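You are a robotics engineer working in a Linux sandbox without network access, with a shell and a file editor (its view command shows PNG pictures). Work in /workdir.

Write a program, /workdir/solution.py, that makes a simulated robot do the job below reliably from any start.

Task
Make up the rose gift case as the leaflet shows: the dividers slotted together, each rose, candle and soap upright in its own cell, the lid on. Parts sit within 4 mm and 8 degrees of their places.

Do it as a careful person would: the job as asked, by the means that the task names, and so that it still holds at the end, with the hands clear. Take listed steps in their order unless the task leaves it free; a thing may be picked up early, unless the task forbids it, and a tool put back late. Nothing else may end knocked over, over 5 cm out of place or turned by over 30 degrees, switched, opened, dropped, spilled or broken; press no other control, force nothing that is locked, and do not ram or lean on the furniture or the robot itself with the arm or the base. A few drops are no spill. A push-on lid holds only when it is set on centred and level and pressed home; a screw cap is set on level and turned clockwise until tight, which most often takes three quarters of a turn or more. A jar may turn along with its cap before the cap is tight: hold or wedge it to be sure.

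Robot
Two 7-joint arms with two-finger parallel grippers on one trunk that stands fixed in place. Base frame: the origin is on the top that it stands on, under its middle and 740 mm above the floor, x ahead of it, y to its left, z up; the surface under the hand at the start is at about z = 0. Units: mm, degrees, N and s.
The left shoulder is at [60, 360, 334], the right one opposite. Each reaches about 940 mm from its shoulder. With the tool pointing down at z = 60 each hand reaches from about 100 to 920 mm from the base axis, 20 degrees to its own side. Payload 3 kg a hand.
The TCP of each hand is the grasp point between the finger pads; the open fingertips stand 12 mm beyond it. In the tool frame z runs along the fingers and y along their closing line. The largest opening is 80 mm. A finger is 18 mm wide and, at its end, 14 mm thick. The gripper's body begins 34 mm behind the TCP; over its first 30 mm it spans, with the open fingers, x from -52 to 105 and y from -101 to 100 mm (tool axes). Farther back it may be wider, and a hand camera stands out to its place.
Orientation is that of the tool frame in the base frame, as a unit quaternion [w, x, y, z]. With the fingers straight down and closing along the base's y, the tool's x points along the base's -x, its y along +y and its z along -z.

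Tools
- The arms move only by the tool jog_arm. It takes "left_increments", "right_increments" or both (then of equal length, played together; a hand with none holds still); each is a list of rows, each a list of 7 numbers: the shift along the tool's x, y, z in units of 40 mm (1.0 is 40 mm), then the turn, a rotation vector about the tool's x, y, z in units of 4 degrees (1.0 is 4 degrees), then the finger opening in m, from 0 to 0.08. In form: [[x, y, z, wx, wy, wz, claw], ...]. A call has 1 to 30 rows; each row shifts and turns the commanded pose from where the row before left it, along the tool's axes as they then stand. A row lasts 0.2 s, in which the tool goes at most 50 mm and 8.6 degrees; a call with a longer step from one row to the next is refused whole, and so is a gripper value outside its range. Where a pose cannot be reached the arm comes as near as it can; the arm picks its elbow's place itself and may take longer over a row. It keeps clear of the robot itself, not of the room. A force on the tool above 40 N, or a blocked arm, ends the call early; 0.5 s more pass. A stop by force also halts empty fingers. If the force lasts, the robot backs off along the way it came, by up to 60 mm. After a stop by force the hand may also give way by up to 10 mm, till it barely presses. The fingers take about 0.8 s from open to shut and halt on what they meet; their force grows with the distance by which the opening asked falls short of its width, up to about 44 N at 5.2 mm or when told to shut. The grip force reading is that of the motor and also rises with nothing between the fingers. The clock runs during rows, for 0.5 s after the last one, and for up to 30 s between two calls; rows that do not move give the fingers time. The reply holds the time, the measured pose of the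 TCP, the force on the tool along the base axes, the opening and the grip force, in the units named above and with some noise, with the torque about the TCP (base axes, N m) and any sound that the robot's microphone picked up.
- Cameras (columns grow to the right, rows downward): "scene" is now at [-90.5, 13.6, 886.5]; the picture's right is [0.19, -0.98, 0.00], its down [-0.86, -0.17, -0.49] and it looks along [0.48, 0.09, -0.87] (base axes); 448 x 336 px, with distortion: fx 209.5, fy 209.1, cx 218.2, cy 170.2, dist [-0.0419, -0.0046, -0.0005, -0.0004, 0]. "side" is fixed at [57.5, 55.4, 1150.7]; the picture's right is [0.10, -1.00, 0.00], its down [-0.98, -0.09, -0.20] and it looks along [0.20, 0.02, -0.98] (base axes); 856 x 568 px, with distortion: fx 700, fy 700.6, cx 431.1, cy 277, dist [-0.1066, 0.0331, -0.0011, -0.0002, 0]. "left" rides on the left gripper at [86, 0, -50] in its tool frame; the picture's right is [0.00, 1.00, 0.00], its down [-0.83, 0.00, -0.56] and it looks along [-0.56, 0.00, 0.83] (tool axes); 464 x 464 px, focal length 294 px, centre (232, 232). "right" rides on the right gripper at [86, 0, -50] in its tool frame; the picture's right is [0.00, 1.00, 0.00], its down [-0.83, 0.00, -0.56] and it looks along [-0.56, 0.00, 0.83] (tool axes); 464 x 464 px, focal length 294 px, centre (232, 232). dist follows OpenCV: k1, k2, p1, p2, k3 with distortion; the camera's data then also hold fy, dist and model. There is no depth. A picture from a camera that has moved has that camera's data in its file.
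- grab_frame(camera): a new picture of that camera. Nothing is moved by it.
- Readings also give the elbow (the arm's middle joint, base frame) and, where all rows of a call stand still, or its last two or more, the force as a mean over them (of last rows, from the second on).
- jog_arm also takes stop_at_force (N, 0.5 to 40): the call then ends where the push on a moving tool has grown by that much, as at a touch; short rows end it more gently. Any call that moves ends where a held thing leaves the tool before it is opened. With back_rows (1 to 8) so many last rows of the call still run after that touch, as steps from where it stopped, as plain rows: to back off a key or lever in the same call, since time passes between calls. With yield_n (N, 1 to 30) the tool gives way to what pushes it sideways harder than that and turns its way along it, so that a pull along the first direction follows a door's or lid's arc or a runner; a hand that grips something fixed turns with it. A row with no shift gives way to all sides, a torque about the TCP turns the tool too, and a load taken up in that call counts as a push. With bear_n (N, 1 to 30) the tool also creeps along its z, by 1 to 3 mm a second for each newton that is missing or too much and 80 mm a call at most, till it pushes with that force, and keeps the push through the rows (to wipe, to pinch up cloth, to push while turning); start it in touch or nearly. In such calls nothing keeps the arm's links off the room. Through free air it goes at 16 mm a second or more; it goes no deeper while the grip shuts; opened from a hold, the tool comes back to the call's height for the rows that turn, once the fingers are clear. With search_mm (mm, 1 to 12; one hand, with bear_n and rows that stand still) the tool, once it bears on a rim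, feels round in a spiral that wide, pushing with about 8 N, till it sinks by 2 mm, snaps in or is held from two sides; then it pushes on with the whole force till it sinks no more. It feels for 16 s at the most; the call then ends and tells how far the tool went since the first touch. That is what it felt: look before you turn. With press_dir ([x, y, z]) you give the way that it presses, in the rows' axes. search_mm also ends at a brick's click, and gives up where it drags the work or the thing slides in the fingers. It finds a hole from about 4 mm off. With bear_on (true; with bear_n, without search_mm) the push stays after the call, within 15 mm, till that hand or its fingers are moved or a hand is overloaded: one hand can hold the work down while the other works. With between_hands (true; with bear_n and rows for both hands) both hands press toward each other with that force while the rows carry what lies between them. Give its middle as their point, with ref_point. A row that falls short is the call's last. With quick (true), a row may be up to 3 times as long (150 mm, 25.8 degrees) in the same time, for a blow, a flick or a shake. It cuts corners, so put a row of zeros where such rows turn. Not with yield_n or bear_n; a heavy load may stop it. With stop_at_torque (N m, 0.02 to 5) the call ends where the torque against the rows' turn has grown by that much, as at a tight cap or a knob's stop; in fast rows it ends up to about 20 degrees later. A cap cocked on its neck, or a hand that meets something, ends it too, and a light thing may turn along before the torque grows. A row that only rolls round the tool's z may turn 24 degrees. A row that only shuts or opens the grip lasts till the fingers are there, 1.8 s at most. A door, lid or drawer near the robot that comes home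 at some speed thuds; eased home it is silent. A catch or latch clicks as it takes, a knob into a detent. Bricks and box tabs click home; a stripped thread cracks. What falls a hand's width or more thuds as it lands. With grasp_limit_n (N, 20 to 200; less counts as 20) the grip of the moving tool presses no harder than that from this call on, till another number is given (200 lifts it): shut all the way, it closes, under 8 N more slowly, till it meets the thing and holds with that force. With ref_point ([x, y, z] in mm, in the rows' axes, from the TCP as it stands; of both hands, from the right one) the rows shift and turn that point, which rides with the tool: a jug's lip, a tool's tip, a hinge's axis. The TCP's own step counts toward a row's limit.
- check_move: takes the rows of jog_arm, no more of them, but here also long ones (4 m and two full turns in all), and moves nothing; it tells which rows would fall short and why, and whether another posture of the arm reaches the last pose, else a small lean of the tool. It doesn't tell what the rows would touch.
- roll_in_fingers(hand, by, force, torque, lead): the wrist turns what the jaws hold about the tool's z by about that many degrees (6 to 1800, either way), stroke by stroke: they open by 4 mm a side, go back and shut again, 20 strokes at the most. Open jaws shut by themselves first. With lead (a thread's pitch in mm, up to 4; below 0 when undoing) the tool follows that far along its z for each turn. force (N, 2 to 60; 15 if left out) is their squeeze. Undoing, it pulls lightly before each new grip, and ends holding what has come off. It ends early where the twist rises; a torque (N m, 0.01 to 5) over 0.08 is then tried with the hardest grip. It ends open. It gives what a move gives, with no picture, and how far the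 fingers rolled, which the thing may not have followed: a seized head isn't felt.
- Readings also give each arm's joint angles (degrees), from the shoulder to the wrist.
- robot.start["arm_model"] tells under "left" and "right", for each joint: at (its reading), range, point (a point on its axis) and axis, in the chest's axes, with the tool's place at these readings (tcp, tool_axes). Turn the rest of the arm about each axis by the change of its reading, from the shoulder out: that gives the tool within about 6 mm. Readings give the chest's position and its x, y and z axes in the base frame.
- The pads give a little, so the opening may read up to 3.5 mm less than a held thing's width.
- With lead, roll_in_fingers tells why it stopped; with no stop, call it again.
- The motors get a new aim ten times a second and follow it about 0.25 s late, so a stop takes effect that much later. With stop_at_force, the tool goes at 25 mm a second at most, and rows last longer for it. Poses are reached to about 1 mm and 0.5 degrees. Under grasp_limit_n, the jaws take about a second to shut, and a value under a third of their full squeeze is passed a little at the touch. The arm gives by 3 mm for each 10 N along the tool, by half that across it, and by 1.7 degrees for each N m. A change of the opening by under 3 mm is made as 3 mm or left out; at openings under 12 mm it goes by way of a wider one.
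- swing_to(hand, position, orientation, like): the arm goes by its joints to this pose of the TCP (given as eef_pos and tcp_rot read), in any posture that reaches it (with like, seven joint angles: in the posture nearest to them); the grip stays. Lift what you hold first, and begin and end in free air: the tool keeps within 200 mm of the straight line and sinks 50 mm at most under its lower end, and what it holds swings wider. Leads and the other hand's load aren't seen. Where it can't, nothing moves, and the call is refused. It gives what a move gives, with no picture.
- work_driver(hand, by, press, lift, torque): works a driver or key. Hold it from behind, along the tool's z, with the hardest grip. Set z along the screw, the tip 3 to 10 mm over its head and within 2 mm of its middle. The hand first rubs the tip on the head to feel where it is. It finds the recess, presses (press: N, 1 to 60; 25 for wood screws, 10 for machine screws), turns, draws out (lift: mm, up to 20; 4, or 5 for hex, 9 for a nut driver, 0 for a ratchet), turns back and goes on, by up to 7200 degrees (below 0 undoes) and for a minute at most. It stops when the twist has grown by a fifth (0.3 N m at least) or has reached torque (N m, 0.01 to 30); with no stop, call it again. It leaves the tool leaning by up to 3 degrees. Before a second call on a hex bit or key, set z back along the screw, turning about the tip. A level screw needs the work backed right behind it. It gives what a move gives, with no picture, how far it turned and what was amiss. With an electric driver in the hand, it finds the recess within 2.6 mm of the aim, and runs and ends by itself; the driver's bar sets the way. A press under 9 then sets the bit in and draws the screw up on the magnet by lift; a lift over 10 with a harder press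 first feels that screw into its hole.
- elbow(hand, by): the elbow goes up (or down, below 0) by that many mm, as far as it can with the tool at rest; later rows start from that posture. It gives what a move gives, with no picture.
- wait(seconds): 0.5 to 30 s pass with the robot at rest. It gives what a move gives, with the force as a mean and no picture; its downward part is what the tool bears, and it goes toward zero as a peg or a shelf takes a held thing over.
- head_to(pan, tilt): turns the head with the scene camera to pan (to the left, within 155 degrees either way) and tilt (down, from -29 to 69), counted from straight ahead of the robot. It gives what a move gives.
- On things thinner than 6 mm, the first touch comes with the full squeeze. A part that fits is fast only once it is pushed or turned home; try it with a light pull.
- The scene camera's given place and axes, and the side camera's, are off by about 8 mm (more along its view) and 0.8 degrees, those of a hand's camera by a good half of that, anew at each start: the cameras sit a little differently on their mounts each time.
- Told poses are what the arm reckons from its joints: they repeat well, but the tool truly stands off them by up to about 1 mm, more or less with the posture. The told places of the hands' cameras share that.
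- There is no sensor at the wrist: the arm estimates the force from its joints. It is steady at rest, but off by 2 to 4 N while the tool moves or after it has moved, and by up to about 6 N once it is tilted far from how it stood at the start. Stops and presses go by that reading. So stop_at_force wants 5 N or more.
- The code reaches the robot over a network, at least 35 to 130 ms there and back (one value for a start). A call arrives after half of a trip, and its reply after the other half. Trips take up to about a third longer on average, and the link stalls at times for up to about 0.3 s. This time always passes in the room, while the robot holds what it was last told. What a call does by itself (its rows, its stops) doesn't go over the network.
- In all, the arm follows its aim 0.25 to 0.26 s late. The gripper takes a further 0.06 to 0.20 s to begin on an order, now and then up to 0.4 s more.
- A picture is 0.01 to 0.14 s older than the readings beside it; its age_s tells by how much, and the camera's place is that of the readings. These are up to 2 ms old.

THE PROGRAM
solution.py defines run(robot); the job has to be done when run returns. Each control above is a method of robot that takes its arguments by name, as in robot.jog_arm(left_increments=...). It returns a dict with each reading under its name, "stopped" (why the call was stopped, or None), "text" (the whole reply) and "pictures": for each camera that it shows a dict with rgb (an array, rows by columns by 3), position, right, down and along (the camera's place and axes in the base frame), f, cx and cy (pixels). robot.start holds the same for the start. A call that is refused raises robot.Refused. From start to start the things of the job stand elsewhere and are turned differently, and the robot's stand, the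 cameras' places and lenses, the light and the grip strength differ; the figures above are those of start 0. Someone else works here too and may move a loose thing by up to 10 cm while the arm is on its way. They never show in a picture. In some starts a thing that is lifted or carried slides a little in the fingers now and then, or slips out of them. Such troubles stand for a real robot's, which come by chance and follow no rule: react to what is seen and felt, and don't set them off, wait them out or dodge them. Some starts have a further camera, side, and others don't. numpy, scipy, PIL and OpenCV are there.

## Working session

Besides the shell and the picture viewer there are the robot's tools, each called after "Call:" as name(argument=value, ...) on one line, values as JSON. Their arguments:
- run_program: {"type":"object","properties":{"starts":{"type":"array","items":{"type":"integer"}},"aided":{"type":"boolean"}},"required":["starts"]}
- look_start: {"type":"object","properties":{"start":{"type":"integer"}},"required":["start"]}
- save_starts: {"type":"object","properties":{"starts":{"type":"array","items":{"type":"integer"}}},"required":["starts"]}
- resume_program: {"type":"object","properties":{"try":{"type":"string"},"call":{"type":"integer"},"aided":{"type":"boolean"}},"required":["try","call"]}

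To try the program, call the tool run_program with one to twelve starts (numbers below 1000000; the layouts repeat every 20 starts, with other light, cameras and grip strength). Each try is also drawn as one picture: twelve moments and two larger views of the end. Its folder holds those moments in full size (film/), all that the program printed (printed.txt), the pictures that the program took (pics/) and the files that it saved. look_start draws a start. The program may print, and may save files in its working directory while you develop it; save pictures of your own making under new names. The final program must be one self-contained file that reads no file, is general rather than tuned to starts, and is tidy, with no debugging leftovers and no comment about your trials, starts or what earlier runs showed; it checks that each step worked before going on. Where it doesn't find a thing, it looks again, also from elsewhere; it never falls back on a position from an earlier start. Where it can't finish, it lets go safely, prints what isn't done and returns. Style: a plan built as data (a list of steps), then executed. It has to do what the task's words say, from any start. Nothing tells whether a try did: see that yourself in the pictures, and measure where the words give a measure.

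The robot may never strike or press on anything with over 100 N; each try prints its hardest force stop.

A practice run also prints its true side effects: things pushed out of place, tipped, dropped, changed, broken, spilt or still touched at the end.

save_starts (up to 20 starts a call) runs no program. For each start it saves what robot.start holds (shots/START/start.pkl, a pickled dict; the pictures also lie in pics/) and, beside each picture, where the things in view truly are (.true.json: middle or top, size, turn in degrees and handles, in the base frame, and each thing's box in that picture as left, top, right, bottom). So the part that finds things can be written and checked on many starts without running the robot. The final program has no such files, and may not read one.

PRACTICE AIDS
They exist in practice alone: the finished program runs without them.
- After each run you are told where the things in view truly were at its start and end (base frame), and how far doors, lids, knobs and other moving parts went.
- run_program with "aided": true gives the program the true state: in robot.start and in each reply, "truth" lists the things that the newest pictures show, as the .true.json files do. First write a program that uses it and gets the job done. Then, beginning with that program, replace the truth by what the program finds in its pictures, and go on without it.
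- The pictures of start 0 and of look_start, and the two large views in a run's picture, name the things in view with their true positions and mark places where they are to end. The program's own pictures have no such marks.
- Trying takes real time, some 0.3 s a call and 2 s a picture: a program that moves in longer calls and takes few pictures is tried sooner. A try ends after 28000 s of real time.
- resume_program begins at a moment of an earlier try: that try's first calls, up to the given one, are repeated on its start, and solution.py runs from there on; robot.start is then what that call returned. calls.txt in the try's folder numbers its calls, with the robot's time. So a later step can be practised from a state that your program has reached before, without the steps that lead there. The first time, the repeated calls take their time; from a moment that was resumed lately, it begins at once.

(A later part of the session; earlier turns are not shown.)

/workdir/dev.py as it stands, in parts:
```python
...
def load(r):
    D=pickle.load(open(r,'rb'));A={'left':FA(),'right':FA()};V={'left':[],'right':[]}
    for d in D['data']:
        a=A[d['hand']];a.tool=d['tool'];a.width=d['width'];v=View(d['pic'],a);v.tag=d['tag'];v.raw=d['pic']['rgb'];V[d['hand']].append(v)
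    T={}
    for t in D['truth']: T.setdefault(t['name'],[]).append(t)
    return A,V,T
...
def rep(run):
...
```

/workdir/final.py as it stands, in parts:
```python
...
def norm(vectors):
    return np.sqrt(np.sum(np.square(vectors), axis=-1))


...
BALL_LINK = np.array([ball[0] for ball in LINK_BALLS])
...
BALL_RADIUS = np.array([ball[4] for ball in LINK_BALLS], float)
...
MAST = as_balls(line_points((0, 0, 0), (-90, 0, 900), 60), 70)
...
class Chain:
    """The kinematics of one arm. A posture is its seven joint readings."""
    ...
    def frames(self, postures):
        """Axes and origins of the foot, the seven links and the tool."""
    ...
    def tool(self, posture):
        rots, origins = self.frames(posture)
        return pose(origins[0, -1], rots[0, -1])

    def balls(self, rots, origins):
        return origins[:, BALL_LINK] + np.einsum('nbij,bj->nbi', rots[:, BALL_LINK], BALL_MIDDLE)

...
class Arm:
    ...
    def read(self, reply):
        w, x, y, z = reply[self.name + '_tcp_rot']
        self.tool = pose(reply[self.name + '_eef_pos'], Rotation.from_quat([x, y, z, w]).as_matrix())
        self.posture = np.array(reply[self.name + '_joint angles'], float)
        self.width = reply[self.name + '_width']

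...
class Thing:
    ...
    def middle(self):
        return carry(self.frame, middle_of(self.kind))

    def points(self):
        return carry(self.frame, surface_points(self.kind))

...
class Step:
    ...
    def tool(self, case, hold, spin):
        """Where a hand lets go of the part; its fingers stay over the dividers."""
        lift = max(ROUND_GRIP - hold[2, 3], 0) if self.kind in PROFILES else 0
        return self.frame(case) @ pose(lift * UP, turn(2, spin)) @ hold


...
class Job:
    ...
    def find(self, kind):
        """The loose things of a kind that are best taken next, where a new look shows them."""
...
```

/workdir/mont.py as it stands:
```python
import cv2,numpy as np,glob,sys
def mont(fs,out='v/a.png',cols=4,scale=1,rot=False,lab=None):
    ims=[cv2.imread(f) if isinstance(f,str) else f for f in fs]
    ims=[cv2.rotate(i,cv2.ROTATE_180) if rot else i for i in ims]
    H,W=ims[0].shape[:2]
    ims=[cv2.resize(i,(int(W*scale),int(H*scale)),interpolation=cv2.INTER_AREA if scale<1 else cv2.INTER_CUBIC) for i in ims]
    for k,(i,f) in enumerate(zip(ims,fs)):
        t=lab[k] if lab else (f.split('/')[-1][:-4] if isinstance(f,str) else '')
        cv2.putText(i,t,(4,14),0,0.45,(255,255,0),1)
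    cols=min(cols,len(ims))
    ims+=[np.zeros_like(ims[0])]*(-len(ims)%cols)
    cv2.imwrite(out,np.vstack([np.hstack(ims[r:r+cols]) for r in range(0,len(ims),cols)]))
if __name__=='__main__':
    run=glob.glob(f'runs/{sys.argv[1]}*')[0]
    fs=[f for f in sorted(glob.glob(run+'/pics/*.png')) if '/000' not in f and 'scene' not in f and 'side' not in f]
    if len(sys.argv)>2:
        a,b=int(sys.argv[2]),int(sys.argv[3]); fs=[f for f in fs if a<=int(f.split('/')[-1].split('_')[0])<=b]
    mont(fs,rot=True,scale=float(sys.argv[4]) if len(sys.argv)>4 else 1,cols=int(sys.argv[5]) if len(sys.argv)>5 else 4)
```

```bash
cd /workdir && sed -n 1,406p src/b_motion.py
```

```text
# ---------------------------------------------------------------- moving an arm

ROW_SECONDS, ROW_SHIFT, ROW_TURN, ROWS_A_CALL = 0.2, 40.0, 4.0, 30
AMPLE = 45.0  # the gap that a way through the air should keep if it can
NO_POINTS, NO_BALLS, NO_BOXES = np.zeros((0, 3)), np.zeros((0, 4)), np.zeros((0, 2, 3))


class Stopped(Trouble):
    """The robot ended a move early."""


class Touched(Stopped):
    """The robot ended a move at a force."""


class Lost(Stopped):
    """What the hand held has slipped out of it."""


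@dataclass
class Option:
    """One way to do something: poses to pass in straight moves, and how good that is."""
    score: float
    way: list
    thing: object = None  # what is picked up there,
    hold: np.ndarray = None  # the tool's pose in that thing's frame,
    spin: float = 0.0  # and by how much the thing is turned on its place
    posture: np.ndarray = None


def best_first(options):
    return sorted(options, key=lambda option: -option.score)


def top_rated(pairs):
    return sorted(pairs, key=lambda pair: -pair[0])


class Clutter:
    """What an arm has to keep clear of: some points, and the sides of the box that it has to stay in."""

    def __init__(self, points, room):
        self.points, self.room = points, room
        self.tree = cKDTree(points)

    def gaps_to_room(self, points):
        return np.minimum(points - self.room[0], self.room[1] - points).min(-1)

    def gap_to_boxes(self, tool, boxes, enough=30.0):
        ends = carry(tool, box_corners(boxes))
        near = self.points[((self.points > ends.min(0) - enough) & (self.points < ends.max(0) + enough)).all(1)]
        return box_gaps(boxes, carry(inverse(tool), near)).min(initial=min(enough, self.gaps_to_room(ends).min()))

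    def let_through(self, options, opening, gap):
        """Those options that leave the hand a gap, the best first; more room counts in their favour."""
        boxes, passed = np.vstack([HAND_BOXES, finger_boxes(opening)]), []
        for option in options:
            room = min(self.gap_to_boxes(tool, boxes) for tool in option.way)
            if room >= gap:
                passed.append(replace(option, score=option.score + 2 * min(room, 10)))
        return best_first(passed)

    def gaps_to_balls(self, middles, radii):
        gaps = np.minimum(self.gaps_to_room(middles), self.tree.query(middles, distance_upper_bound=130)[0])
        return (gaps - radii).min(-1)


class Arm:
    """One arm with its hand: what it last read, where it is told to be, and how it gets elsewhere."""

    def __init__(self, robot, name):
        self.robot, self.name = robot, name
        self.chain = Chain(robot.start['arm_model'][name], robot.start['chest position'])
        self.side = np.sign(self.chain.shoulder[1])
        self.neighbour = NO_BALLS  # the other arm, where it rests
        self.load = NO_BOXES
        self.lens, self.cast, self.glares = np.zeros(6), np.zeros(2), False  # of its camera
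        self.random = np.random.default_rng(0)
        self.read(robot.start)
        self.aim, self.opening = self.tool, min(self.width, 80.0)

    def read(self, reply):
        w, x, y, z = reply[self.name + '_tcp_rot']
        self.tool = pose(reply[self.name + '_eef_pos'], Rotation.from_quat([x, y, z, w]).as_matrix())
        self.posture = np.array(reply[self.name + '_joint angles'], float)
        self.width = reply[self.name + '_width']

    def take_in(self, reply):
        """Reads the reply to a move, and raises if the move was cut short."""
        self.read(reply)
        why = reply['stopped']
        if why:
            self.aim = self.tool
            kind = Lost if 'left the' in why else Touched if 'force' in why or 'touch' in why else Stopped
            raise kind(f'the {self.name} arm {why}')

    def look(self):
        """A picture from the hand's camera, once the arm has come to rest."""
        self.read(self.robot.wait(seconds=0.5))
        return View(self.robot.grab_frame(camera=self.name)['pictures'][self.name], self)

    def boxes(self, opening=None):
        return np.vstack([HAND_BOXES, finger_boxes(self.width if opening is None else opening), self.load])

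    def body(self):
        """The whole arm as balls, for the other one to keep clear of."""
        links = as_balls(self.chain.balls(*self.chain.frames(self.posture))[0], BALL_RADIUS)
        hand = [(0, -65, -75), (0, 0, -75), (0, 65, -75), (75, 0, -75), (0, -30, -20), (0, 30, -20)]
        return np.vstack([links, as_balls(carry(self.tool, hand), 55)])

    # ---- clearance

    def own_gaps(self, postures, clutter):
        """For each posture, the least gap of the links from anything and of the hand from the robot."""
        rots, origins = self.chain.frames(postures)
        middles = self.chain.balls(rots, origins)
        inner, outer, moving = BALL_LINK <= 2, BALL_LINK >= 5, BALL_LINK >= 2
        gaps = (norm(middles[:, inner, None] - middles[:, None, outer])
                - BALL_RADIUS[inner, None] - BALL_RADIUS[outer]).min((1, 2))
        foreign = np.vstack([self.neighbour, MAST])
        gaps = np.minimum(gaps, (norm(middles[:, moving, None] - foreign[:, :3])
                                 - BALL_RADIUS[moving, None] - foreign[:, 3]).min((1, 2)) - 10)
        gaps = np.minimum(gaps, clutter.gaps_to_balls(middles[:, moving], BALL_RADIUS[moving]) - 5)
        foreign = np.vstack([foreign, COLUMNS])
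        around = np.concatenate([middles[:, inner], np.tile(foreign[:, :3], (len(middles), 1, 1))], 1)
        local = np.einsum('nbi,nij->nbj', around - origins[:, -1:], rots[:, -1])
        hand = box_gaps(np.vstack([HAND_BOXES[1:], finger_boxes(80)[[0, 3]], self.load]), local)
        gaps = np.minimum(gaps, (hand - np.r_[BALL_RADIUS[inner], foreign[:, 3]]).min(1))
        forearm = np.einsum('nbi,nij->nbj', middles[:, BALL_LINK == 5] - origins[:, -1:], rots[:, -1])
        return np.minimum(gaps, (box_gaps(HAND_BOXES[2:4], forearm) - BALL_RADIUS[BALL_LINK == 5]).min(1) + 15)

    def ease(self, postures, clutter):
        """How comfortable each posture is, by its gaps and by the room left in the joints; under 0 is unfit."""
        gaps, room = self.own_gaps(postures, clutter), self.chain.room_in_joints(postures)
        return np.minimum(np.minimum(gaps, 45), 3 * (room - 2))

    def clearance(self, postures, clutter, margin):
        """0 for a way with ample room, less for a narrower one, and None if it does not even keep a margin.

        Near its ends a way need not be wider than it is there."""
        own = self.own_gaps(postures, clutter)
        if own.min() < min(10, own[0] - 2, own[-1] - 2):
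            return None
        rots, origins = self.chain.frames(postures)
        boxes = self.boxes()
        gaps = np.array([clutter.gap_to_boxes(pose(origin, rot), boxes, AMPLE)
                         for origin, rot in zip(origins[:, -1], rots[:, -1])])
        if gaps.min() < min(margin, gaps[0] - 2, gaps[-1] - 2):
            return None
        gaps, widening = np.minimum(gaps, own + 15), 4.0 * np.arange(len(gaps)) - 8
        wanted = np.minimum(gaps[0] + widening, gaps[-1] + widening[::-1]).clip(max=AMPLE)
        return min((gaps - wanted).min(), 0)

    # ---- straight moves

    def rows(self, goals, speed, turn_speed=38.0):
        """Rows of jog_arm from the present aim through some poses, slowing down at the last."""
        rows, at = [], self.aim
        for goal in goals:
            distance, angle = difference(at, goal)
            count = int(np.ceil(max(distance / speed, angle / turn_speed) / ROW_SECONDS + 1e-6))
            shares = list(np.arange(1, count + 1) / count)
            if goal is goals[-1] and max(distance / 10, angle / 3) > count:
                shares.insert(-1, 1 - 0.2 / count)
            origin = at
            for share in shares:
                to = between(origin, goal, share)
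                step = inverse(at) @ to
                rows.append([*step[:3, 3] / ROW_SHIFT, *rotation_vector(step[:3, :3]) / ROW_TURN,
                             self.opening / 1000])
                at = to
        return [[float(value) for value in row] for row in rows]

    def still_rows(self):
        return [[0.0] * 6 + [self.opening / 1000]] * 2

    def jog(self, rows, **options):
        for first in range(0, len(rows), ROWS_A_CALL):
            reply = self.robot.jog_arm(**{self.name + '_increments': rows[first:first + ROWS_A_CALL]}, **options)
            self.take_in(reply)

    def move(self, *goals, speed=120.0, **options):
        """Takes the tool through some poses in straight lines."""
        self.jog(self.rows(goals, speed), **options)
        distance, angle = difference(self.tool, goals[-1])
        self.aim = goals[-1]
        if distance > 6 or angle > 3:
            self.aim = self.tool
            raise Trouble(f'the {self.name} arm fell short by {distance:.0f} mm and {angle:.0f} degrees')

    def settle(self, goal, within=0.45):
        """Corrects the aim until the tool stands at a pose as exactly as it will."""
        for _ in range(3):
            distance, angle = difference(self.tool, goal)
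            if distance < within and angle < within / 2:
                break
            self.move(goal @ inverse(self.tool) @ self.aim, speed=40.0)

    def feel(self, by, force, speed=20.0):
        """Shifts the tool until it touches something; returns how much of the way was left."""
        goal = shifted(self.tool, by)
        try:
            self.move(shifted(self.aim, by), speed=speed, stop_at_force=force)
        except Touched:
            return (goal[:3, 3] - self.tool[:3, 3]) @ unit(by)
        return 0.0

    def feel_around(self, radius, force):
        """Bears down on what the tool has touched and feels around for a place where it sinks."""
        with suppress(Stopped):
            self.jog(self.still_rows(), bear_n=force, search_mm=radius, press_dir=(-self.tool[2, :3]).tolist())
        self.aim = self.tool

    def can_move(self, *goals):
        rows = self.rows(goals, speed=2000.0, turn_speed=400.0)
        reply = self.robot.check_move(**{self.name + '_increments': rows})
        return 'fall short' not in reply['text']

    def grip(self, opening, **options):
        self.opening = float(np.clip(opening, 0, 80))
        self.jog(self.still_rows(), **options)

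    def trace(self, posture, goals):
        """The postures that straight moves through some poses would pass, or None."""
        tools, at = [], self.chain.tool(posture)
        for goal in goals:
            distance, angle = difference(at, goal)
            count = int(max(distance / 25, angle / 8)) + 1
            tools += [between(at, goal, (k + 1) / count) for k in range(count)]
            at = goal
        return self.chain.follow(posture, tools)

    # ---- swings

    def joint_line(self, start, end):
        return np.linspace(start, end, int(np.abs(end - start).max() / 4) + 2)

    def routes(self, goal, clutter):
        """Lists of postures by which to go to a posture: straight, by way of lifted ones, and by chance detours."""
        yield [goal]
        lifted = []
        for posture in (self.posture, goal):
            way = self.trace(posture, [shifted(self.chain.tool(posture), 90 * UP)])
            lifted.append(posture if way is None else way[-1])
        yield lifted + [goal]
        for spread in np.repeat([10, 20, 35, 50], 25):
            via = (lifted[0] + lifted[1]) / 2 + self.random.normal(0, spread, 7)
            via = np.clip(via, self.chain.low + 10, self.chain.high - 10)
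            if self.own_gaps(via, clutter)[0] > 25 and self.chain.tool(via)[2, 3] > 120:
                yield [via, goal]
                yield [lifted[0], via, lifted[1], goal]

    def route(self, goal, clutter, margin):
        """The postures to pass on a way to a posture that has ample room, or the most room found; or None."""
        rated = []
        for stops in self.routes(goal, clutter):
            line = np.vstack([self.joint_line(a, b) for a, b in zip([self.posture] + stops, stops)])
            room = self.clearance(line, clutter, margin)
            if room is not None:
                rated.append((room - 0.1 * len(line), stops))
            if room == 0 or len(rated) == 8:
                break
        return top_rated(rated)[0][1] if rated else None

    def swing(self, stops):
        """Goes through some postures, in pieces so short that the arm cannot stray far from the line between them.

        Returns whether the robot took them all."""
        for stop in stops:
            line = self.joint_line(self.posture, stop)
            pieces = int(np.ceil((len(line) - 1) / (5 if len(self.load) else 8)))
            first, length = 0, int(np.ceil((len(line) - 1) / pieces))
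            while np.abs(line[-1] - line[first]).max() > 1:
                last = min(first + length, len(line) - 1)
                while not self.swing_once(line[last]):
                    last = (first + last) // 2
                    if last == first:
                        return False
                first = last
        return True

    def swing_once(self, posture):
        goal = self.chain.tool(posture)
        x, y, z, w = Rotation.from_matrix(goal[:3, :3]).as_quat()
        try:
            reply = self.robot.swing_to(hand=self.name, position=goal[:3, 3].tolist(), like=posture.tolist(),
                                        orientation=[float(w), float(x), float(y), float(z)])
        except self.robot.Refused:
            LOG('  ## from', self.posture.round(), self.tool[:3, 3].round(), 'to', posture.round(), goal[:3, 3].round())
            return False
        self.take_in(reply)
        self.aim = self.tool
        return True

    # ---- getting somewhere

    def stances(self, way, clutter):
        """Postures at the first of some poses from which straight moves get through the rest.

        Returns pairs of a score and a posture, the best first."""
        postures = self.chain.postures(way[-1])
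        if not len(postures):
            return []
        ease = self.ease(postures, clutter)
        change = np.abs(postures - self.posture) @ [1, 1, 1, 1, 1, 1, 0.4]
        scores = np.where(ease > 0, ease - 0.03 * change - 0.04 * np.abs(postures[:, [2, 4]]).sum(1), -np.inf)
        found, tried = [], []
        for k in np.argsort(-scores):
            if len(tried) == 4 or not np.isfinite(scores[k]):
                break
            if any(np.abs(postures[k] - other).max() < 25 for other in tried):
                continue
            tried.append(postures[k])
            back = self.trace(postures[k], way[::-1])
            least = -1 if back is None else self.ease(back, clutter).min()
            if least > 0:
                found.append((scores[k] + min(least - ease[k], 0) - max(20 - least, 0), back[-1]))
        return top_rated(found)

    def glides(self, posture, way, clutter, margin):
        """Clear routes in straight moves from a posture to a way and through it: their room, ease and stops."""
        here, goal = self.chain.tool(posture), way[0]
        heights = max(here[2, 3], goal[2, 3]) + np.array([0, 30, 70])
        leads = [[]] + [[shifted(end, (z - end[2, 3]) * UP) for end in (here, goal)] for z in heights]
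        leads.append([self.clear_of_shoulder(between(here, goal, 0.5), heights[1])])
        present = self.ease(posture[None], clutter)[0]
        for lead in leads:
            there = self.trace(posture, lead + [goal])
            rest = None if there is None else self.trace(there[-1], way)
            room = None if rest is None else self.clearance(np.vstack([posture, there]), clutter, margin)
            if room is not None:
                on_the_way, at_the_end = self.ease(there, clutter).min(), self.ease(rest, clutter).min()
                yield room, at_the_end if on_the_way > present - 3 else min(on_the_way, at_the_end), lead

    def clear_of_shoulder(self, tool, z):
        """A pose moved to a height, and outward to where the arm is not folded."""
        outward = (tool[:3, 3] - self.chain.shoulder) * (1, 1, 0)
        return shifted(tool, unit(outward) * max(380 - norm(outward), 0) + (z - tool[2, 3]) * UP)

    def glide(self, way, clutter, margin, least):
        """Goes to the first pose of a way in straight moves, if that leaves the arm fit for the rest."""
        for _, ease, lead in top_rated(self.glides(self.posture, way, clutter, margin)):
            if ease >= least and self.can_move(*lead, *way):
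                self.move(*lead, way[0], speed=130 if len(self.load) else 200)
                return True
        return False

    def reach(self, way, clutter, margin=15.0):
        """Goes to the first of some poses, in a posture from which the rest can follow in straight moves.

        Returns whether it found a way there."""
        for unfold in (True, False):
            distance, angle = difference(self.aim, way[0])
            if len(self.load) or distance < 250 and angle < 50:
                if self.glide(way, clutter, margin, least=5 if len(self.load) else 18):
                    return True
            for _, posture in self.stances(way, clutter):
                stops = self.route(posture, clutter, margin)
                if stops and self.swing(stops) and (len(way) == 1 or self.can_move(*way)):
                    return True
            if self.glide(way, clutter, margin, least=1):
                return True
            if not (unfold and self.glide([self.clear_of_shoulder(self.aim, self.aim[2, 3] + 60)], clutter, 5, -10)):
                return False

    def reach_any(self, options, clutter):
        """Goes to the start of the first option that it finds a way to, and returns that option."""
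        for option in options:
            if self.reach(option.way, clutter):
                return option
        raise Trouble(f'the {self.name} arm finds no way')

    def swerve(self, tool):
        """By how much a pose has the camera face away from straight out."""
        return wrap(bearing(-tool[:3, 0]) - bearing(tool[:3, 3] - self.chain.shoulder))

    def rank(self, options, clutter, count=5):
        """The first few of some options that the arm can follow, scored anew, with the postures to begin in."""
        ranked = []
        for option in options:
            stances = self.stances(option.way, clutter)
            if stances:
                ranked.append(replace(option, score=option.score + stances[0][0], posture=stances[0][1]))
            if len(ranked) == count:
                break
        return best_first(ranked)

    def rank_onward(self, posture, options, clutter, count=4):
        """As `rank`, but favouring what straight moves from a posture lead to."""
        ranked = []
        for option in self.rank(options, clutter, count):
            _, ease, _ = next(self.glides(posture, option.way, clutter, 10), (0, -1, []))
            ranked.append(replace(option, score=option.score + (ease if ease > 5 else -40)))
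        return best_first(ranked)

    def go_look(self, eye, target, clutter, swerve):
        """A picture of a place from some point, with the hand turned about `swerve` from straight out; or None."""
        ahead = bearing(np.subtract(target, self.chain.shoulder)) + swerve
        options = [Option(-0.2 * abs(off) - 0.05 * abs(wrap(ahead + off - bearing(-self.tool[:3, 0]))),
                          [facing(eye, target, ahead + off)]) for off in range(-180, 180, 30)]
        for option in self.rank(clutter.let_through(options, self.width, 18), clutter, count=3):
            if self.reach(option.way, clutter):
                return self.look()
        return None
```

```bash
cd /workdir && sed -n 75,273p src/a_geom.py; cat src/z_dev.py
```

```text
def between(a, b, share):
    rot = small_pose([0, 0, 0, *share * rotation_vector(a[:3, :3].T @ b[:3, :3])])[:3, :3]
    return pose(a[:3, 3] + share * (b[:3, 3] - a[:3, 3]), a[:3, :3] @ rot)


def norm(vectors):
    return np.sqrt(np.sum(np.square(vectors), axis=-1))


def unit(vectors):
    return vectors / np.maximum(norm(vectors), 1e-9)[..., None]


def bearing(vector):
    return np.degrees(np.arctan2(vector[1], vector[0]))


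def yaw_of(frame):
    return bearing(frame[:3, 0])


def tilt_of(frame):
    return np.degrees(np.arccos(np.clip(frame[2, 2], -1, 1)))


def wrap(degrees, period=360):
    return (degrees + period / 2) % period - period / 2


def pointing_down(yaw, pitch=0.0):
    """The tool pointing down, its camera facing `yaw`; a pitch above 0 raises the camera's side."""
    return turn(2, yaw) @ np.diag([-1.0, 1.0, -1.0]) @ turn(1, pitch)


def facing(eye, target, yaw):
    """The tool's pose with its camera at `eye`, turned toward `yaw`, and `target` in sight clear of the fingers."""
    sight = unit(np.subtract(target, eye))
    across = turn(2, yaw)[:, 1]
    across = unit(across - (across @ sight) * sight)
    rot = np.c_[np.cross(across, sight), across, sight] @ turn(1, 24)
    return pose(eye - rot @ CAMERA, rot)


def line_points(start, end, spacing):
    return np.linspace(start, end, int(np.ceil(norm(np.subtract(end, start)) / spacing)) + 1)


def corners(half, z=0.0):
    """The corners of a level rectangle, counter-clockwise."""
    return np.array([(half[0] * i, half[1] * j, z) for i, j in ((1, -1), (1, 1), (-1, 1), (-1, -1))], float)


def ring_points(half, z, spacing):
    ends = corners(half, z)
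    return np.vstack([line_points(ends[k - 1], ends[k], spacing)[1:] for k in range(4)])


def sheet_points(half, z, spacing):
    xs, ys = (line_points([-h], [h], spacing)[:, 0] for h in half)
    return np.array([(x, y, z) for x in xs for y in ys])


def as_balls(points, radius=0.0):
    points = np.atleast_2d(points)
    return np.c_[points, np.broadcast_to(radius, len(points))]


def box_gaps(boxes, points):
    """The distance of each point from the nearest of some boxes, given by their opposite corners."""
    excess = np.abs(points[..., None, :] - boxes.mean(1)) - (boxes[:, 1] - boxes[:, 0]) / 2
    return (norm(np.maximum(excess, 0)) + np.minimum(excess.max(-1), 0)).min(-1)


def boxes_around(points, size=60.0):
    """Boxes of at most about that size that together hold some points."""
    cells = np.unique((points - points.min(0)) // size, axis=0, return_inverse=True)[1].ravel()
    return np.array([(points[cells == k].min(0), points[cells == k].max(0)) for k in range(cells.max() + 1)])


def box_corners(boxes):
    picks = np.array(list(product((0, 1), repeat=3)))
    return np.asarray(boxes)[:, picks, np.arange(3)].reshape(-1, 3)


# ---------------------------------------------------------------- the shape of the robot

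LINKS = [(0, 0, 0), (0, 0, -90), (0, 316, 90), (82.5, 0, 90), (-82.5, 384, -90), (0, 0, 90), (88, 0, 90)]
WRIST_TO_TCP = 207.0
LINK_BALLS = [  # link (0 is the foot, seen from the shoulder), middle in that link, radius
    (0, 0, 0, -314, 72), (0, 0, 0, -260, 63), (0, 0, 0, -205, 57), (0, -75, 0, -285, 75),
    (1, 0, -75, 0, 58), (1, 0, -30, 0, 60), (1, 0, -35, -65, 60), (1, 0, -10, -120, 58), (1, 0, 0, -165, 56),
    (2, 0, 0, 30, 60), (2, 0, 0, 75, 58), (2, 0, -65, 35, 60), (2, 0, -120, 10, 58), (2, 0, -170, 0, 56),
    (3, 0, 0, -100, 57), (3, 25, 20, -55, 55), (3, 82, 62, 0, 53), (3, 82, 20, 0, 53),
    (4, 0, 0, 20, 53), (4, 0, 0, 62, 53), (4, -45, 45, 25, 55), (4, -82, 95, 0, 57),
    (5, 0, 0, -225, 56), (5, 0, 35, -180, 48), (5, 0, 70, -130, 38), (5, 0, 85, -75, 40),
    (5, 0, 82, 0, 50), (5, 0, 35, 0, 48),
    (6, 0, 0, 10, 48), (6, 45, 10, 0, 48), (6, 88, 38, 0, 46), (6, 88, -10, 0, 46),
    (7, 0, 0, 75, 46),
]
BALL_LINK = np.array([ball[0] for ball in LINK_BALLS])
BALL_MIDDLE = np.array([ball[1:4] for ball in LINK_BALLS], float)
BALL_RADIUS = np.array([ball[4] for ball in LINK_BALLS], float)
HAND_BOXES = np.array([  # body, camera and back plate, by opposite corners in the tool frame
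    ((-24, -98, -50), (24, 98, -34)), ((-30, -102, -60), (30, 102, -42)), ((-33, -103, -135), (33, 103, -60)),
    ((33, -20, -105), (115, 20, -52)), ((-52, -25, -90), (-33, 25, -46))], float)
FINGERTIP = 12.0
MAST = as_balls(line_points((0, 0, 0), (-90, 0, 900), 60), 70)
COLUMNS = np.vstack([as_balls(line_points((60, y, 70), (60, y, 330), 45), 98) for y in (-360, 360)])  # barred to hands


def finger_boxes(opening):
    half = opening / 2
    one = np.array([((-9, half, -8), (9, half + 14, FINGERTIP)), ((-11, half + 3, -20), (11, half + 19, -8)),
                    ((-11, half + 8, -34), (11, half + 26, -20))], float)
    return np.vstack([one, np.sort(one * [1, -1, 1], axis=1)])


class Chain:
    """The kinematics of one arm. A posture is its seven joint readings."""

    def __init__(self, model, chest):
        self.sign = np.sign(model['axis'][0][2])
        self.shoulder = np.add(chest, model['point'][0])
        self.low, self.high = np.array(model['range'], float).T

    def frames(self, postures):
        """Axes and origins of the foot, the seven links and the tool."""
        s = self.sign
        angles = np.atleast_2d(postures) * [s, 1, s, -1, s, -1, s] + [0, 0, 0, 0, 0, 180, 180]
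        rots = [np.tile(np.eye(3), (len(angles), 1, 1))]
        origins = [np.tile(self.shoulder, (len(angles), 1))]
        for (across, along, twist), angle in zip(LINKS, angles.T):
            origins.append(origins[-1] + rots[-1] @ (turn(0, twist) @ [across, 0, along]))
            rots.append(rots[-1] @ turn(0, twist) @ turn(2, angle))
        origins.append(origins[-1] + WRIST_TO_TCP * rots[-1][:, :, 2])
        return np.stack(rots + rots[-1:], 1), np.stack(origins, 1)

    def tool(self, posture):
        rots, origins = self.frames(posture)
        return pose(origins[0, -1], rots[0, -1])

    def balls(self, rots, origins):
        return origins[:, BALL_LINK] + np.einsum('nbij,bj->nbi', rots[:, BALL_LINK], BALL_MIDDLE)

    def room_in_joints(self, postures):
        return np.minimum(postures - self.low, self.high - postures).min(-1)

    def postures(self, tool, step=5.0):
        """All postures that reach a pose, with the last joint taken in steps."""
        s = self.sign
        last = np.arange(self.low[6] + 3, self.high[6] - 2, step)
        rot6 = tool[:3, :3] @ turn(2, -s * last - 180) @ turn(0, -90)
        wrist = tool[:3, 3] - WRIST_TO_TCP * tool[:3, 2] - LINKS[6][0] * rot6[:, :, 0]
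        back6 = np.einsum('nji,nj->ni', rot6, self.shoulder - wrist)
        bend, upper, fore = LINKS[3][0], LINKS[2][1], LINKS[4][1]
        a, b = np.hypot(bend, upper), np.hypot(bend, fore)
        cosine = (a * a + b * b - norm(back6) ** 2) / (2 * a * b)
        q4 = np.degrees(np.arccos(np.clip(cosine, -1, 1)) - np.pi
                        - np.arctan2(bend, upper) - np.arctan2(bend, fore))
        back4 = turn(2, -q4) @ np.array([-bend, -upper, 0]) - [-bend, fore, 0]
        sine = back6[:, 2] / back4[:, 0]
        valid = (np.abs(cosine) < 1) & (np.abs(sine) < 1)
        first = np.degrees(np.arcsin(np.clip(sine, -1, 1)))
        found = []
        for q5, side in product((first, 180 - first), (1, -1)):
            q6 = np.degrees(np.arctan2(back4[:, 1], back4[:, 0] * np.cos(np.radians(q5)))
                            - np.arctan2(back6[:, 1], back6[:, 0]))
            forearm = turn(0, 90) @ turn(2, q4) @ turn(0, -90) @ turn(2, q5) @ turn(0, 90) @ turn(2, q6)
            rot3 = rot6 @ forearm.transpose(0, 2, 1)
            q1 = np.degrees(np.arctan2(side * rot3[:, 1, 2], side * rot3[:, 0, 2]))
            q2 = np.degrees(side * np.arccos(np.clip(rot3[:, 2, 2], -1, 1)))
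            q3 = np.degrees(np.arctan2(side * rot3[:, 2, 1], -side * rot3[:, 2, 0]))
            found.append(np.stack([s * q1, q2, s * q3, -q4, s * wrap(q5), wrap(110 - q6) + 70, last], 1)[valid])
        found = np.vstack(found)
        return found[self.room_in_joints(found) > 2]

    def follow(self, posture, tools):
        """The postures along a list of nearby poses, each by the least change; None if one is out of reach."""
        signs = np.array([self.sign, 1, self.sign, -1, self.sign, -1, self.sign])
        posture, result = np.array(posture, float), []
        for tool in tools:
            for _ in range(8):
                rots, origins = (each[0] for each in self.frames(posture))
                error = np.r_[(tool[:3, 3] - origins[-1]) / 300,
                              cv2.Rodrigues(tool[:3, :3] @ rots[-1].T)[0].ravel()]
                if norm(error) < 2e-3:
                    break
                axes = rots[1:8, :, 2] * signs[:, None]
                jacobian = np.c_[np.cross(axes, origins[-1] - origins[1:8]) / 300, axes].T
                room = np.minimum(posture - self.low, self.high - posture)
                weighted = jacobian * np.clip(room / 15, 0.02, 1)
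                change = weighted.T @ np.linalg.solve(weighted @ jacobian.T + 1e-4 * np.eye(6), error)
                posture = np.clip(posture + np.degrees(change), self.low + 1, self.high - 1)
            else:
                return None
            result.append(posture)
        return np.array(result)

import pickle, time, traceback, base64, zlib
np.set_printoptions(linewidth=250, suppress=True, precision=1)
_LOG = open('log.txt', 'w'); _DATA = []; _STATES = []; _STATE = dict(n=0, truth=None, t=0, call=0)
def LOG(*a):
    print(*[round(float(x), 2) if isinstance(x, (float, np.floating)) else x for x in a], file=_LOG, flush=True)
def SNAP(arm, tag):
    _STATE['tag'] = tag; return arm.look()
class Spy:
    def __init__(s, r): s._r = r; s.start = r.start; s.Refused = r.Refused
    def __getattr__(s, n):
        f = getattr(s._r, n)
        def g(**k):
            try: o = f(**k)
            except Exception as e:
                LOG('  ##', n, 'REFUSED', e); raise
            _STATE['call'] += 1
            h = k.get('hand') or ('left' if 'left_increments' in k else 'right')
            if o.get('truth'): _STATE['truth'] = o['truth']
            if n == 'check_move':
                if 'short' in o['text']: LOG('  ##', n, o['text'][:150])
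            elif n not in ('grab_frame', 'wait'):
                LOG('  ##', _STATE['call'], n[:5], h[0], o['time_s'], np.array(o[h + '_eef_pos']), np.round(o[h + '_joint angles']).astype(int), len(k.get(h + '_increments', [])), 'F', np.array(o[h + '_force']), 'w', o[h + '_width'], o['stopped'] or '', o['text'][o['text'].find('sound'):][:60] if 'sound' in o['text'] else '')
            return o
        return g
def _plain(t): return (t.kind, t.frame.copy(), t.step and (t.step.kind, t.step.cell), t.fallen)
_look = Arm.look
def look(self):
    _STATE['truth'] = None
    v = _look(self); tag = _STATE.pop('tag', None) or '/'.join(f.name for f in traceback.extract_stack()[-7:-1] if f.name not in ('run', 'views_of', 'go_look', '<listcomp>', 'tries', 'work', 'attempt_'))
    job = _STATE['job']; v.number = len(_DATA)
    _DATA.append(dict(tag=tag, hand=self.name, pic=v.picture, tool=v.tool, width=v.width, lens=self.lens.copy(), cast=self.cast.copy(), glares=self.glares, truth=_STATE['truth'],
                      things=[_plain(t) for t in job.scene.things], held=job.held and (job.held.kind, job.hold.copy())))
    LOG('  pic', v.number, tag)
    return v
Arm.look = look
_vinit = View.__init__
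def vinit(self, picture, arm): self.picture = picture; _vinit(self, picture, arm)
View.__init__ = vinit
_ARM = ('neighbour', 'load', 'lens', 'cast', 'glares', 'aim', 'opening', 'tool', 'posture', 'width')
def _dump(job):
    s = job.scene
    return dict(call=_STATE['call'], pic=len(_DATA), things=[_plain(t) for t in s.things], room=s.room.copy(), mat=s.mat.astype('f2'), wood=s.wood.astype('f2'),
                arms=[{k: np.copy(getattr(a, k)) for k in _ARM} for a in job.arms], arm=job.arms.index(job.arm), last_seen=dict(s.last_seen), done=[(t.kind, t.cell) for t in job.done], dropped=set(job.doubted), failures=job.failures,
                held=job.held and _plain(job.held), hold=job.hold, start={k: v for k, v in job.robot.start.items() if k not in ('pictures', 'truth', 'text')})
def _restore(job, d):
    s = job.scene; mk = lambda t: Thing(t[0], t[1], t[2] and Step(*t[2]), *t[3:])
    s.things = [mk(t) for t in d['things']]; s.room = d['room']; s.mat = d['mat'].astype('f4'); s.wood = d['wood'].astype('f4')
    for a, e in zip(job.arms, d['arms']):
        for k in _ARM: setattr(a, k, e[k] if e[k].ndim else float(e[k]))
    job.arm = job.arms[d['arm']]; s.last_seen = d.get('last_seen', {}); job.done = {Step(*t) for t in d['done']} if 'done' in d else {t.step for t in s.things if t.step}; job.doubted = d.get('dropped', set()); job.failures = d.get('failures', 0); job.held = d['held'] and mk(d['held']); job.hold = d['hold']
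def MARK(job, tag=''):
    _STATES.append(_dump(job)); LOG('  state', len(_STATES) - 1, 'call', _STATE['call'], tag)
_attempt = Job.attempt
def attempt_(self, step): MARK(self); return _attempt(self, step)
Job.attempt = attempt_
RESUME = None
_jinit = Job.__init__
def jinit(self, robot):
    _STATE['job'] = self
    if RESUME:
        d = pickle.loads(zlib.decompress(base64.b64decode(RESUME))); robot.start = d['start']; _STATE['call'] = d['call']
    _jinit(self, robot)
    if RESUME: _restore(self, d); self.prepare = lambda: None
Job.__init__ = jinit
MAIN = run
def run(robot):
    t0 = time.process_time(); spy = Spy(robot)
    try: MAIN(spy)
    except BaseException:
        LOG(traceback.format_exc()); print(traceback.format_exc()[-600:])
    finally:
        LOG('cpu', time.process_time() - t0)
        for d in _DATA:
            p = dict(d['pic']); p['rgb'] = cv2.imencode('.png', np.asarray(p['rgb']))[1]; d['pic'] = p
        pickle.dump(dict(data=_DATA, states=_STATES, start={k: v for k, v in spy.start.items() if k != 'pictures'}), open('data.pkl', 'wb'))
```

```bash
cd /workdir && cat > t98.py <<'E'
exec(open('dev.py').read())
P=pickle.load(open('runs/038_start90/data.pkl','rb'));st=P['states'][6]
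ch=Chain(st['start']['arm_model']['left'],st['start']['chest position'])
T=[Thing(*t[:2]) for t in st['things']]
for q in ([60,68,13,59,-109,25,-70],[61,75,12,52,-110,24,-68],[62,78,12,48,-111,24,-68]):
    m=ch.balls(*ch.frames(np.array(q,float)))[0];print(q,ch.tool(np.array(q,float))[:3,3])
    for k in range(len(m)):
        if BALL_LINK[k]>=3:
            g={t.kind+str(i):norm(t.points()-m[k]).min()-BALL_RADIUS[k] for i,t in enumerate(T)};b=min(g,key=g.get)
            if q[0]==62: print('  ',BALL_LINK[k],m[k].round(),BALL_RADIUS[k],'table',round(m[k,2]-BALL_RADIUS[k]),b,round(g[b]), 'mast',round((norm(MAST[:,:3]-m[k])-70).min()-BALL_RADIUS[k]))
print([(t.kind,t.middle().round()) for t in T])
R=rep('038_start90');cv2.imwrite('v/a.png',R[52].raw[...,::-1])
E
python3 t98.py; sed -n 370,384p runs/038_start90/calls.txt | cut -c1-250; ls runs/038_start90 runs/038_start90/film | head -30; grep -n "blocked" -B10 -A3 runs/036_start94/log.txt | cut -c1-260
```

```text
[60, 68, 13, 59, -109, 25, -70] [ 385.11 -441.14   88.99]
[61, 75, 12, 52, -110, 24, -68] [ 387.32 -442.39   46.44]
[62, 78, 12, 48, -111, 24, -68] [ 381.68 -449.76   38.26]
   3 [159. 174. 379.] 57.0 table 322 lid2 297 mast 136
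   3 [195. 136. 360.] 55.0 table 305 lid2 274 mast 142
   3 [253.  91. 308.] 53.0 table 255 candle11 216 mast 173
   3 [215.  73. 317.] 53.0 table 264 case0 233 mast 134
   4 [180.  56. 325.] 53.0 table 272 case0 245 mast 97
   4 [143.  38. 333.] 53.0 table 280 case0 261 mast 58
   4 [205.  -2. 336.] 55.0 table 281 case0 251 mast 113
   4 [254. -48. 331.] 57.0 table 274 case0 243 mast 163
   5 [269. -98. 295.] 56.0 table 239 white rose18 212 mast 187
   5 [ 282. -153.  298.] 48.0 table 250 white rose18 205 mast 228
   5 [ 296. -213.  298.] 38.0 table 260 white rose18 209 mast 280
   5 [ 310. -265.  279.] 40.0 table 239 red rose15 188 mast 319
   5 [ 328. -322.  233.] 50.0 table 183 red rose15 134 mast 356
   5 [ 326. -295.  195.] 48.0 table 147 red rose15 96 mast 334
   6 [ 323. -269.  158.] 48.0 table 110 red rose15 60 mast 313
   6 [ 282. -292.  157.] 48.0 table 109 red rose15 60 mast 298
   6 [ 231. -297.  157.] 46.0 table 111 red rose15 80 mast 270
   6 [ 261. -327.  134.] 46.0 table 88 red rose15 52 mast 310
   7 [ 301. -368.  102.] 46.0 table 56 red rose15 38 mast 365
[('case', array([317.,  53.,   0.])), ('leaflet', array([546.,  84.,   0.])), ('lid', array([412., 320.,   9.])), ('holder', array([274., 318.,   8.])), ('long divider', array([290.,  51.,  18.])), ('holder', array([234., 318.,   8.])), ('long divider', array([345.,  53.,  18.])), ('holder', array([ 259., -230.,    8.])), ('short divider', array([317.,  83.,  18.])), ('holder', array([ 219., -231.,    8.])), ('short divider', array([317.,  23.,  18.])), ('candle', array([318., 114.,  26.])), ('red rose', array([ 392., -227.,   28.])), ('red rose', array([ 391., -150.,   28.])), ('red rose', array([ 480., -316.,   28.])), ('red rose', array([ 314., -288.,   28.])), ('soap', array([ 463., -111.,   28.])),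 ('soap', array([ 465., -206.,   28.])), ('white rose', array([ 310., -216.,   28.]))]
370 485.7 s jog_arm
371 486.7 s jog_arm
372 488.1 s jog_arm
373 489.9 s check_move
374 495.9 s jog_arm
375 497.1 s wait
376 497.1 s grab_frame
377 498.9 s jog_arm
378 501.6 s jog_arm
379 503.7 s jog_arm
380 504.7 s check_move
381 505.9 s jog_arm
382 507.0 s wait
383 507.1 s grab_frame
384 508.9 s jog_arm
runs/038_start90:
calls.txt
data.pkl
film
film.png
log.txt
pics
printed.txt
solution.py

runs/038_start90/film:
00_0s.png
01_34s.png
02_85s.png
03_156s.png
04_250s.png
05_344s.png
06_522s.png
07_719s.png
08_885s.png
09_1040s.png
10_1278s.png
11_1436s.png
125-  ## 137 swing l 176.6 [435.7 402.  325.3] [-22 -14  26 134 -19  86   4] 0 F [-2.9  2.1 -1.1] w 12.2  
126-  ## 138 swing l 178.3 [346.8 327.6 146.3] [-32   4  56 151 -34  75   4] 0 F [-0.8  2.6 -1.8] w 12.2  
127-  ## 139 swing l 179.7 [240.9 262.9  84.3] [-40  16  81 164 -46  66   3] 0 F [ 0.1  2.3 -0.4] w 12.2  
128-  pic 24 attempt/clear_up/set_aside/take
129-divider [ 0.  -1.1  0. ] 86 86 1.5
130-  ## 144 jog_a l 181.8 [242.  267.2  81.7] [-40  16  79 164 -47  65   3] 1 F [-1.5  3.1 -0.2] w 12.2  
131-  ## 145 jog_a l 184.8 [237.9 295.   32.5] [-25  26  55 164 -63  64  13] 12 F [-1.7  1.7 -1.4] w 12.2  
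132-  ## 146 jog_a l 186.0 [237.9 295.   32.5] [-25  26  55 164 -63  64  13] 2 F [-1.7  1.8 -1.4] w 2.6  
133-gripped 2.6
134-  ## 147 jog_a l 187.3 [237.6 295.4  43.7] [-23  20  55 165 -57  60   9] 2 F [-0.5  2.2 -3.6] w 2.6  
135:  ## 148 jog_a l 188.7 [237.7 295.4  54.1] [-12  11  48 167 -49  55   2] 4 F [-1.8  2.4 -3. ] w 2.6 stopped in row 2 (left hand): the arm was blocked (arm near the robot's body); the commanded pose is now the measured one 
136:TROUBLE the left arm stopped in row 2 (left hand): the arm was blocked (arm near the robot's body); the commanded pose is now the measured one 
137-  ## 149 jog_a l 191.0 [237.5 295.3 124.4] [  3 -17  44 173 -18  58 -25] 7 F [-1.4  2.3 -0.9] w 2.6  
138-===== long divider at (0, -0.5)
139-  state 2 call 149 
```

View /workdir/runs/038_start90/film.png

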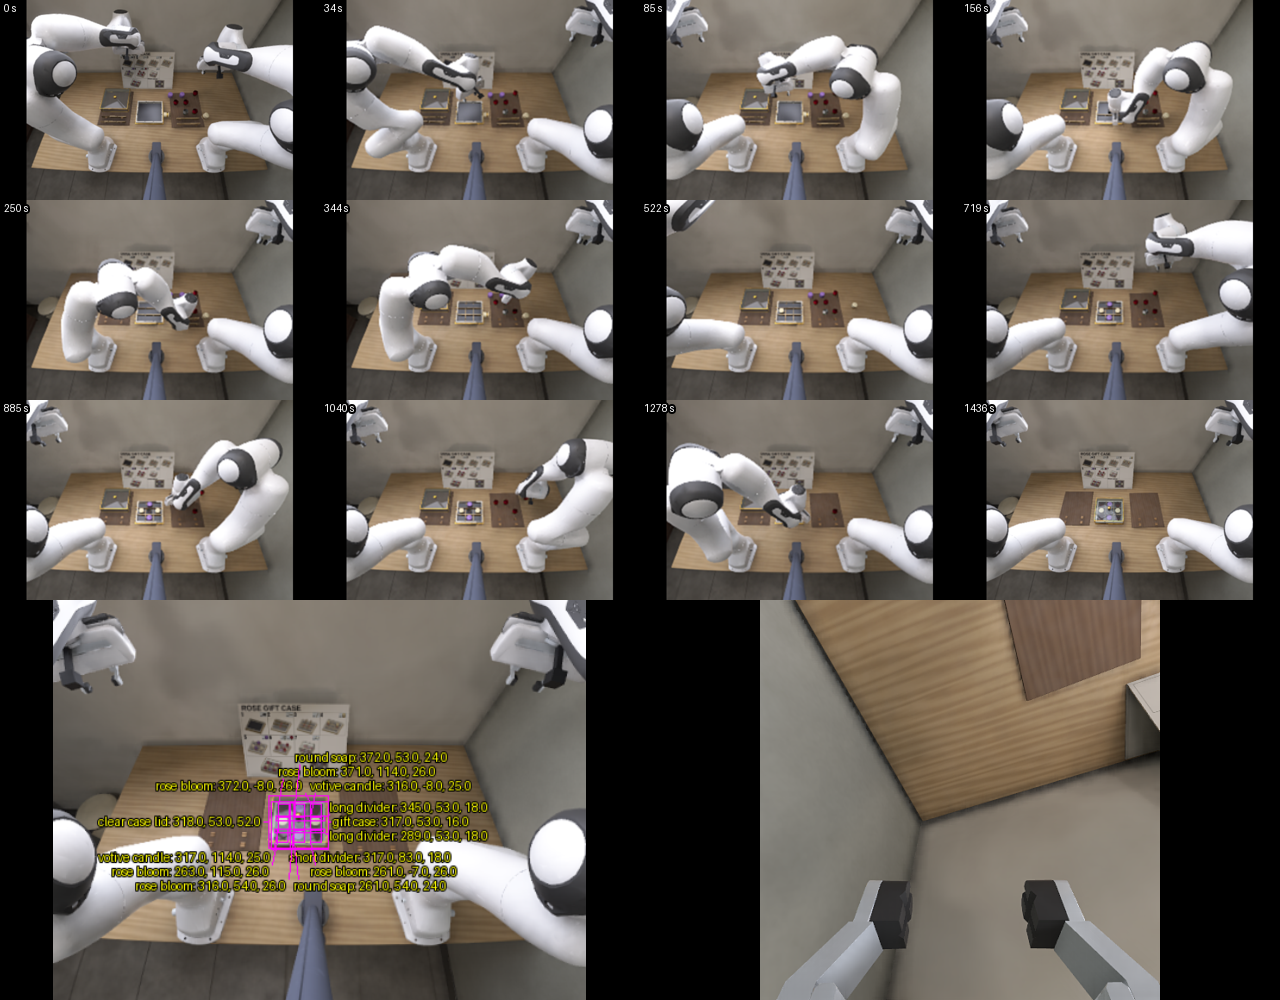

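```bash
cd /workdir && cat > t99.py <<'E'
import re,glob,numpy as np
rows=[];bad=[]
for f in sorted(glob.glob('runs/0[23]*/log.txt')):
    L=open(f).read().split('\n')
    for i,l in enumerate(L):
        m=re.match(r'\s+## \d+ (\w+) (\w) [\d.]+ \[(.*?)\] \[(.*?)\]',l)
        if m:
            q=np.array(m[4].split(),float);rows.append(q)
            nxt=L[i+1] if i+1<len(L) else ''
            if 'blocked' in l or 'fell short' in nxt: bad.append((f[5:17],m[2],m[3],q.astype(int).tolist(),(l[l.find('stopped'):] if 'blocked' in l else nxt)[:90]))
R=np.array(rows);print(len(R),[(t,int((R[:,3]<t).sum())) for t in (40,50,55,60,70,80)],[(t,int((R[:,3]>t).sum())) for t in (160,164,166,168,170)])
for b in bad: print(*b)
E
python3 t99.py; python3 -c "
import pickle;P=pickle.load(open('runs/038_start90/data.pkl','rb'));print(P['start']['arm_model']['left']['range'])"
```

```text
29074 [(40, 110), (50, 518), (55, 729), (60, 1032), (70, 1923), (80, 2944)] [(160, 1103), (164, 377), (166, 203), (168, 114), (170, 19)]
026_start20/ r 265.1 372.6  78.9 [45, 60, 39, 80, -44, 43, 9] TROUBLE the right arm fell short by 48 mm and 0 degrees 
026_start20/ r 265.3 373.   73.7 [45, 61, 39, 80, -44, 42, 9] TROUBLE the right arm fell short by 42 mm and 0 degrees 
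026_start20/ r 265.7 374.5  69.6 [39, 67, 50, 78, -58, 48, 14] TROUBLE the right arm fell short by 38 mm and 0 degrees 
026_start20/ r 265.  374.3  75.3 [38, 68, 51, 78, -59, 49, 14] TROUBLE the right arm fell short by 40 mm and 0 degrees 
026_start20/ r 265.6 373.8  73.  [51, 57, 30, 80, -33, 39, 4] TROUBLE the right arm fell short by 42 mm and 0 degrees 
026_start20/ r 265.9 374.7  68.  [45, 62, 38, 79, -44, 42, 8] TROUBLE the right arm fell short by 37 mm and 0 degrees 
030_start59/ r  519.6 -344.9  213.4 [-5, 6, -5, 131, 37, 69, 43] TROUBLE the right arm fell short by 6 mm and 2 degrees 
036_start94/ l 237.7 295.4  54.1 [-12, 11, 48, 167, -49, 55, 2] stopped in row 2 (left hand): the arm was blocked (arm near the robot's body); the command
038_start90/ l  386.5 -448.1   39.3 [62, 78, 12, 48, -111, 24, -68] stopped in row 11 (left hand): the arm was blocked (forearm on something outside); the com
038_start93/ l 377.3 387.6  90.4 [68, -65, -96, 161, -84, 63, 53] TROUBLE the left arm fell short by 49 mm and 0 degrees 
[[-164.0, 164.0], [-99.0, 99.0], [-164.0, 164.0], [6.0, 174.0], [-164.0, 164.0], [-33.0, 179.0], [-209.0, 119.0]]
```

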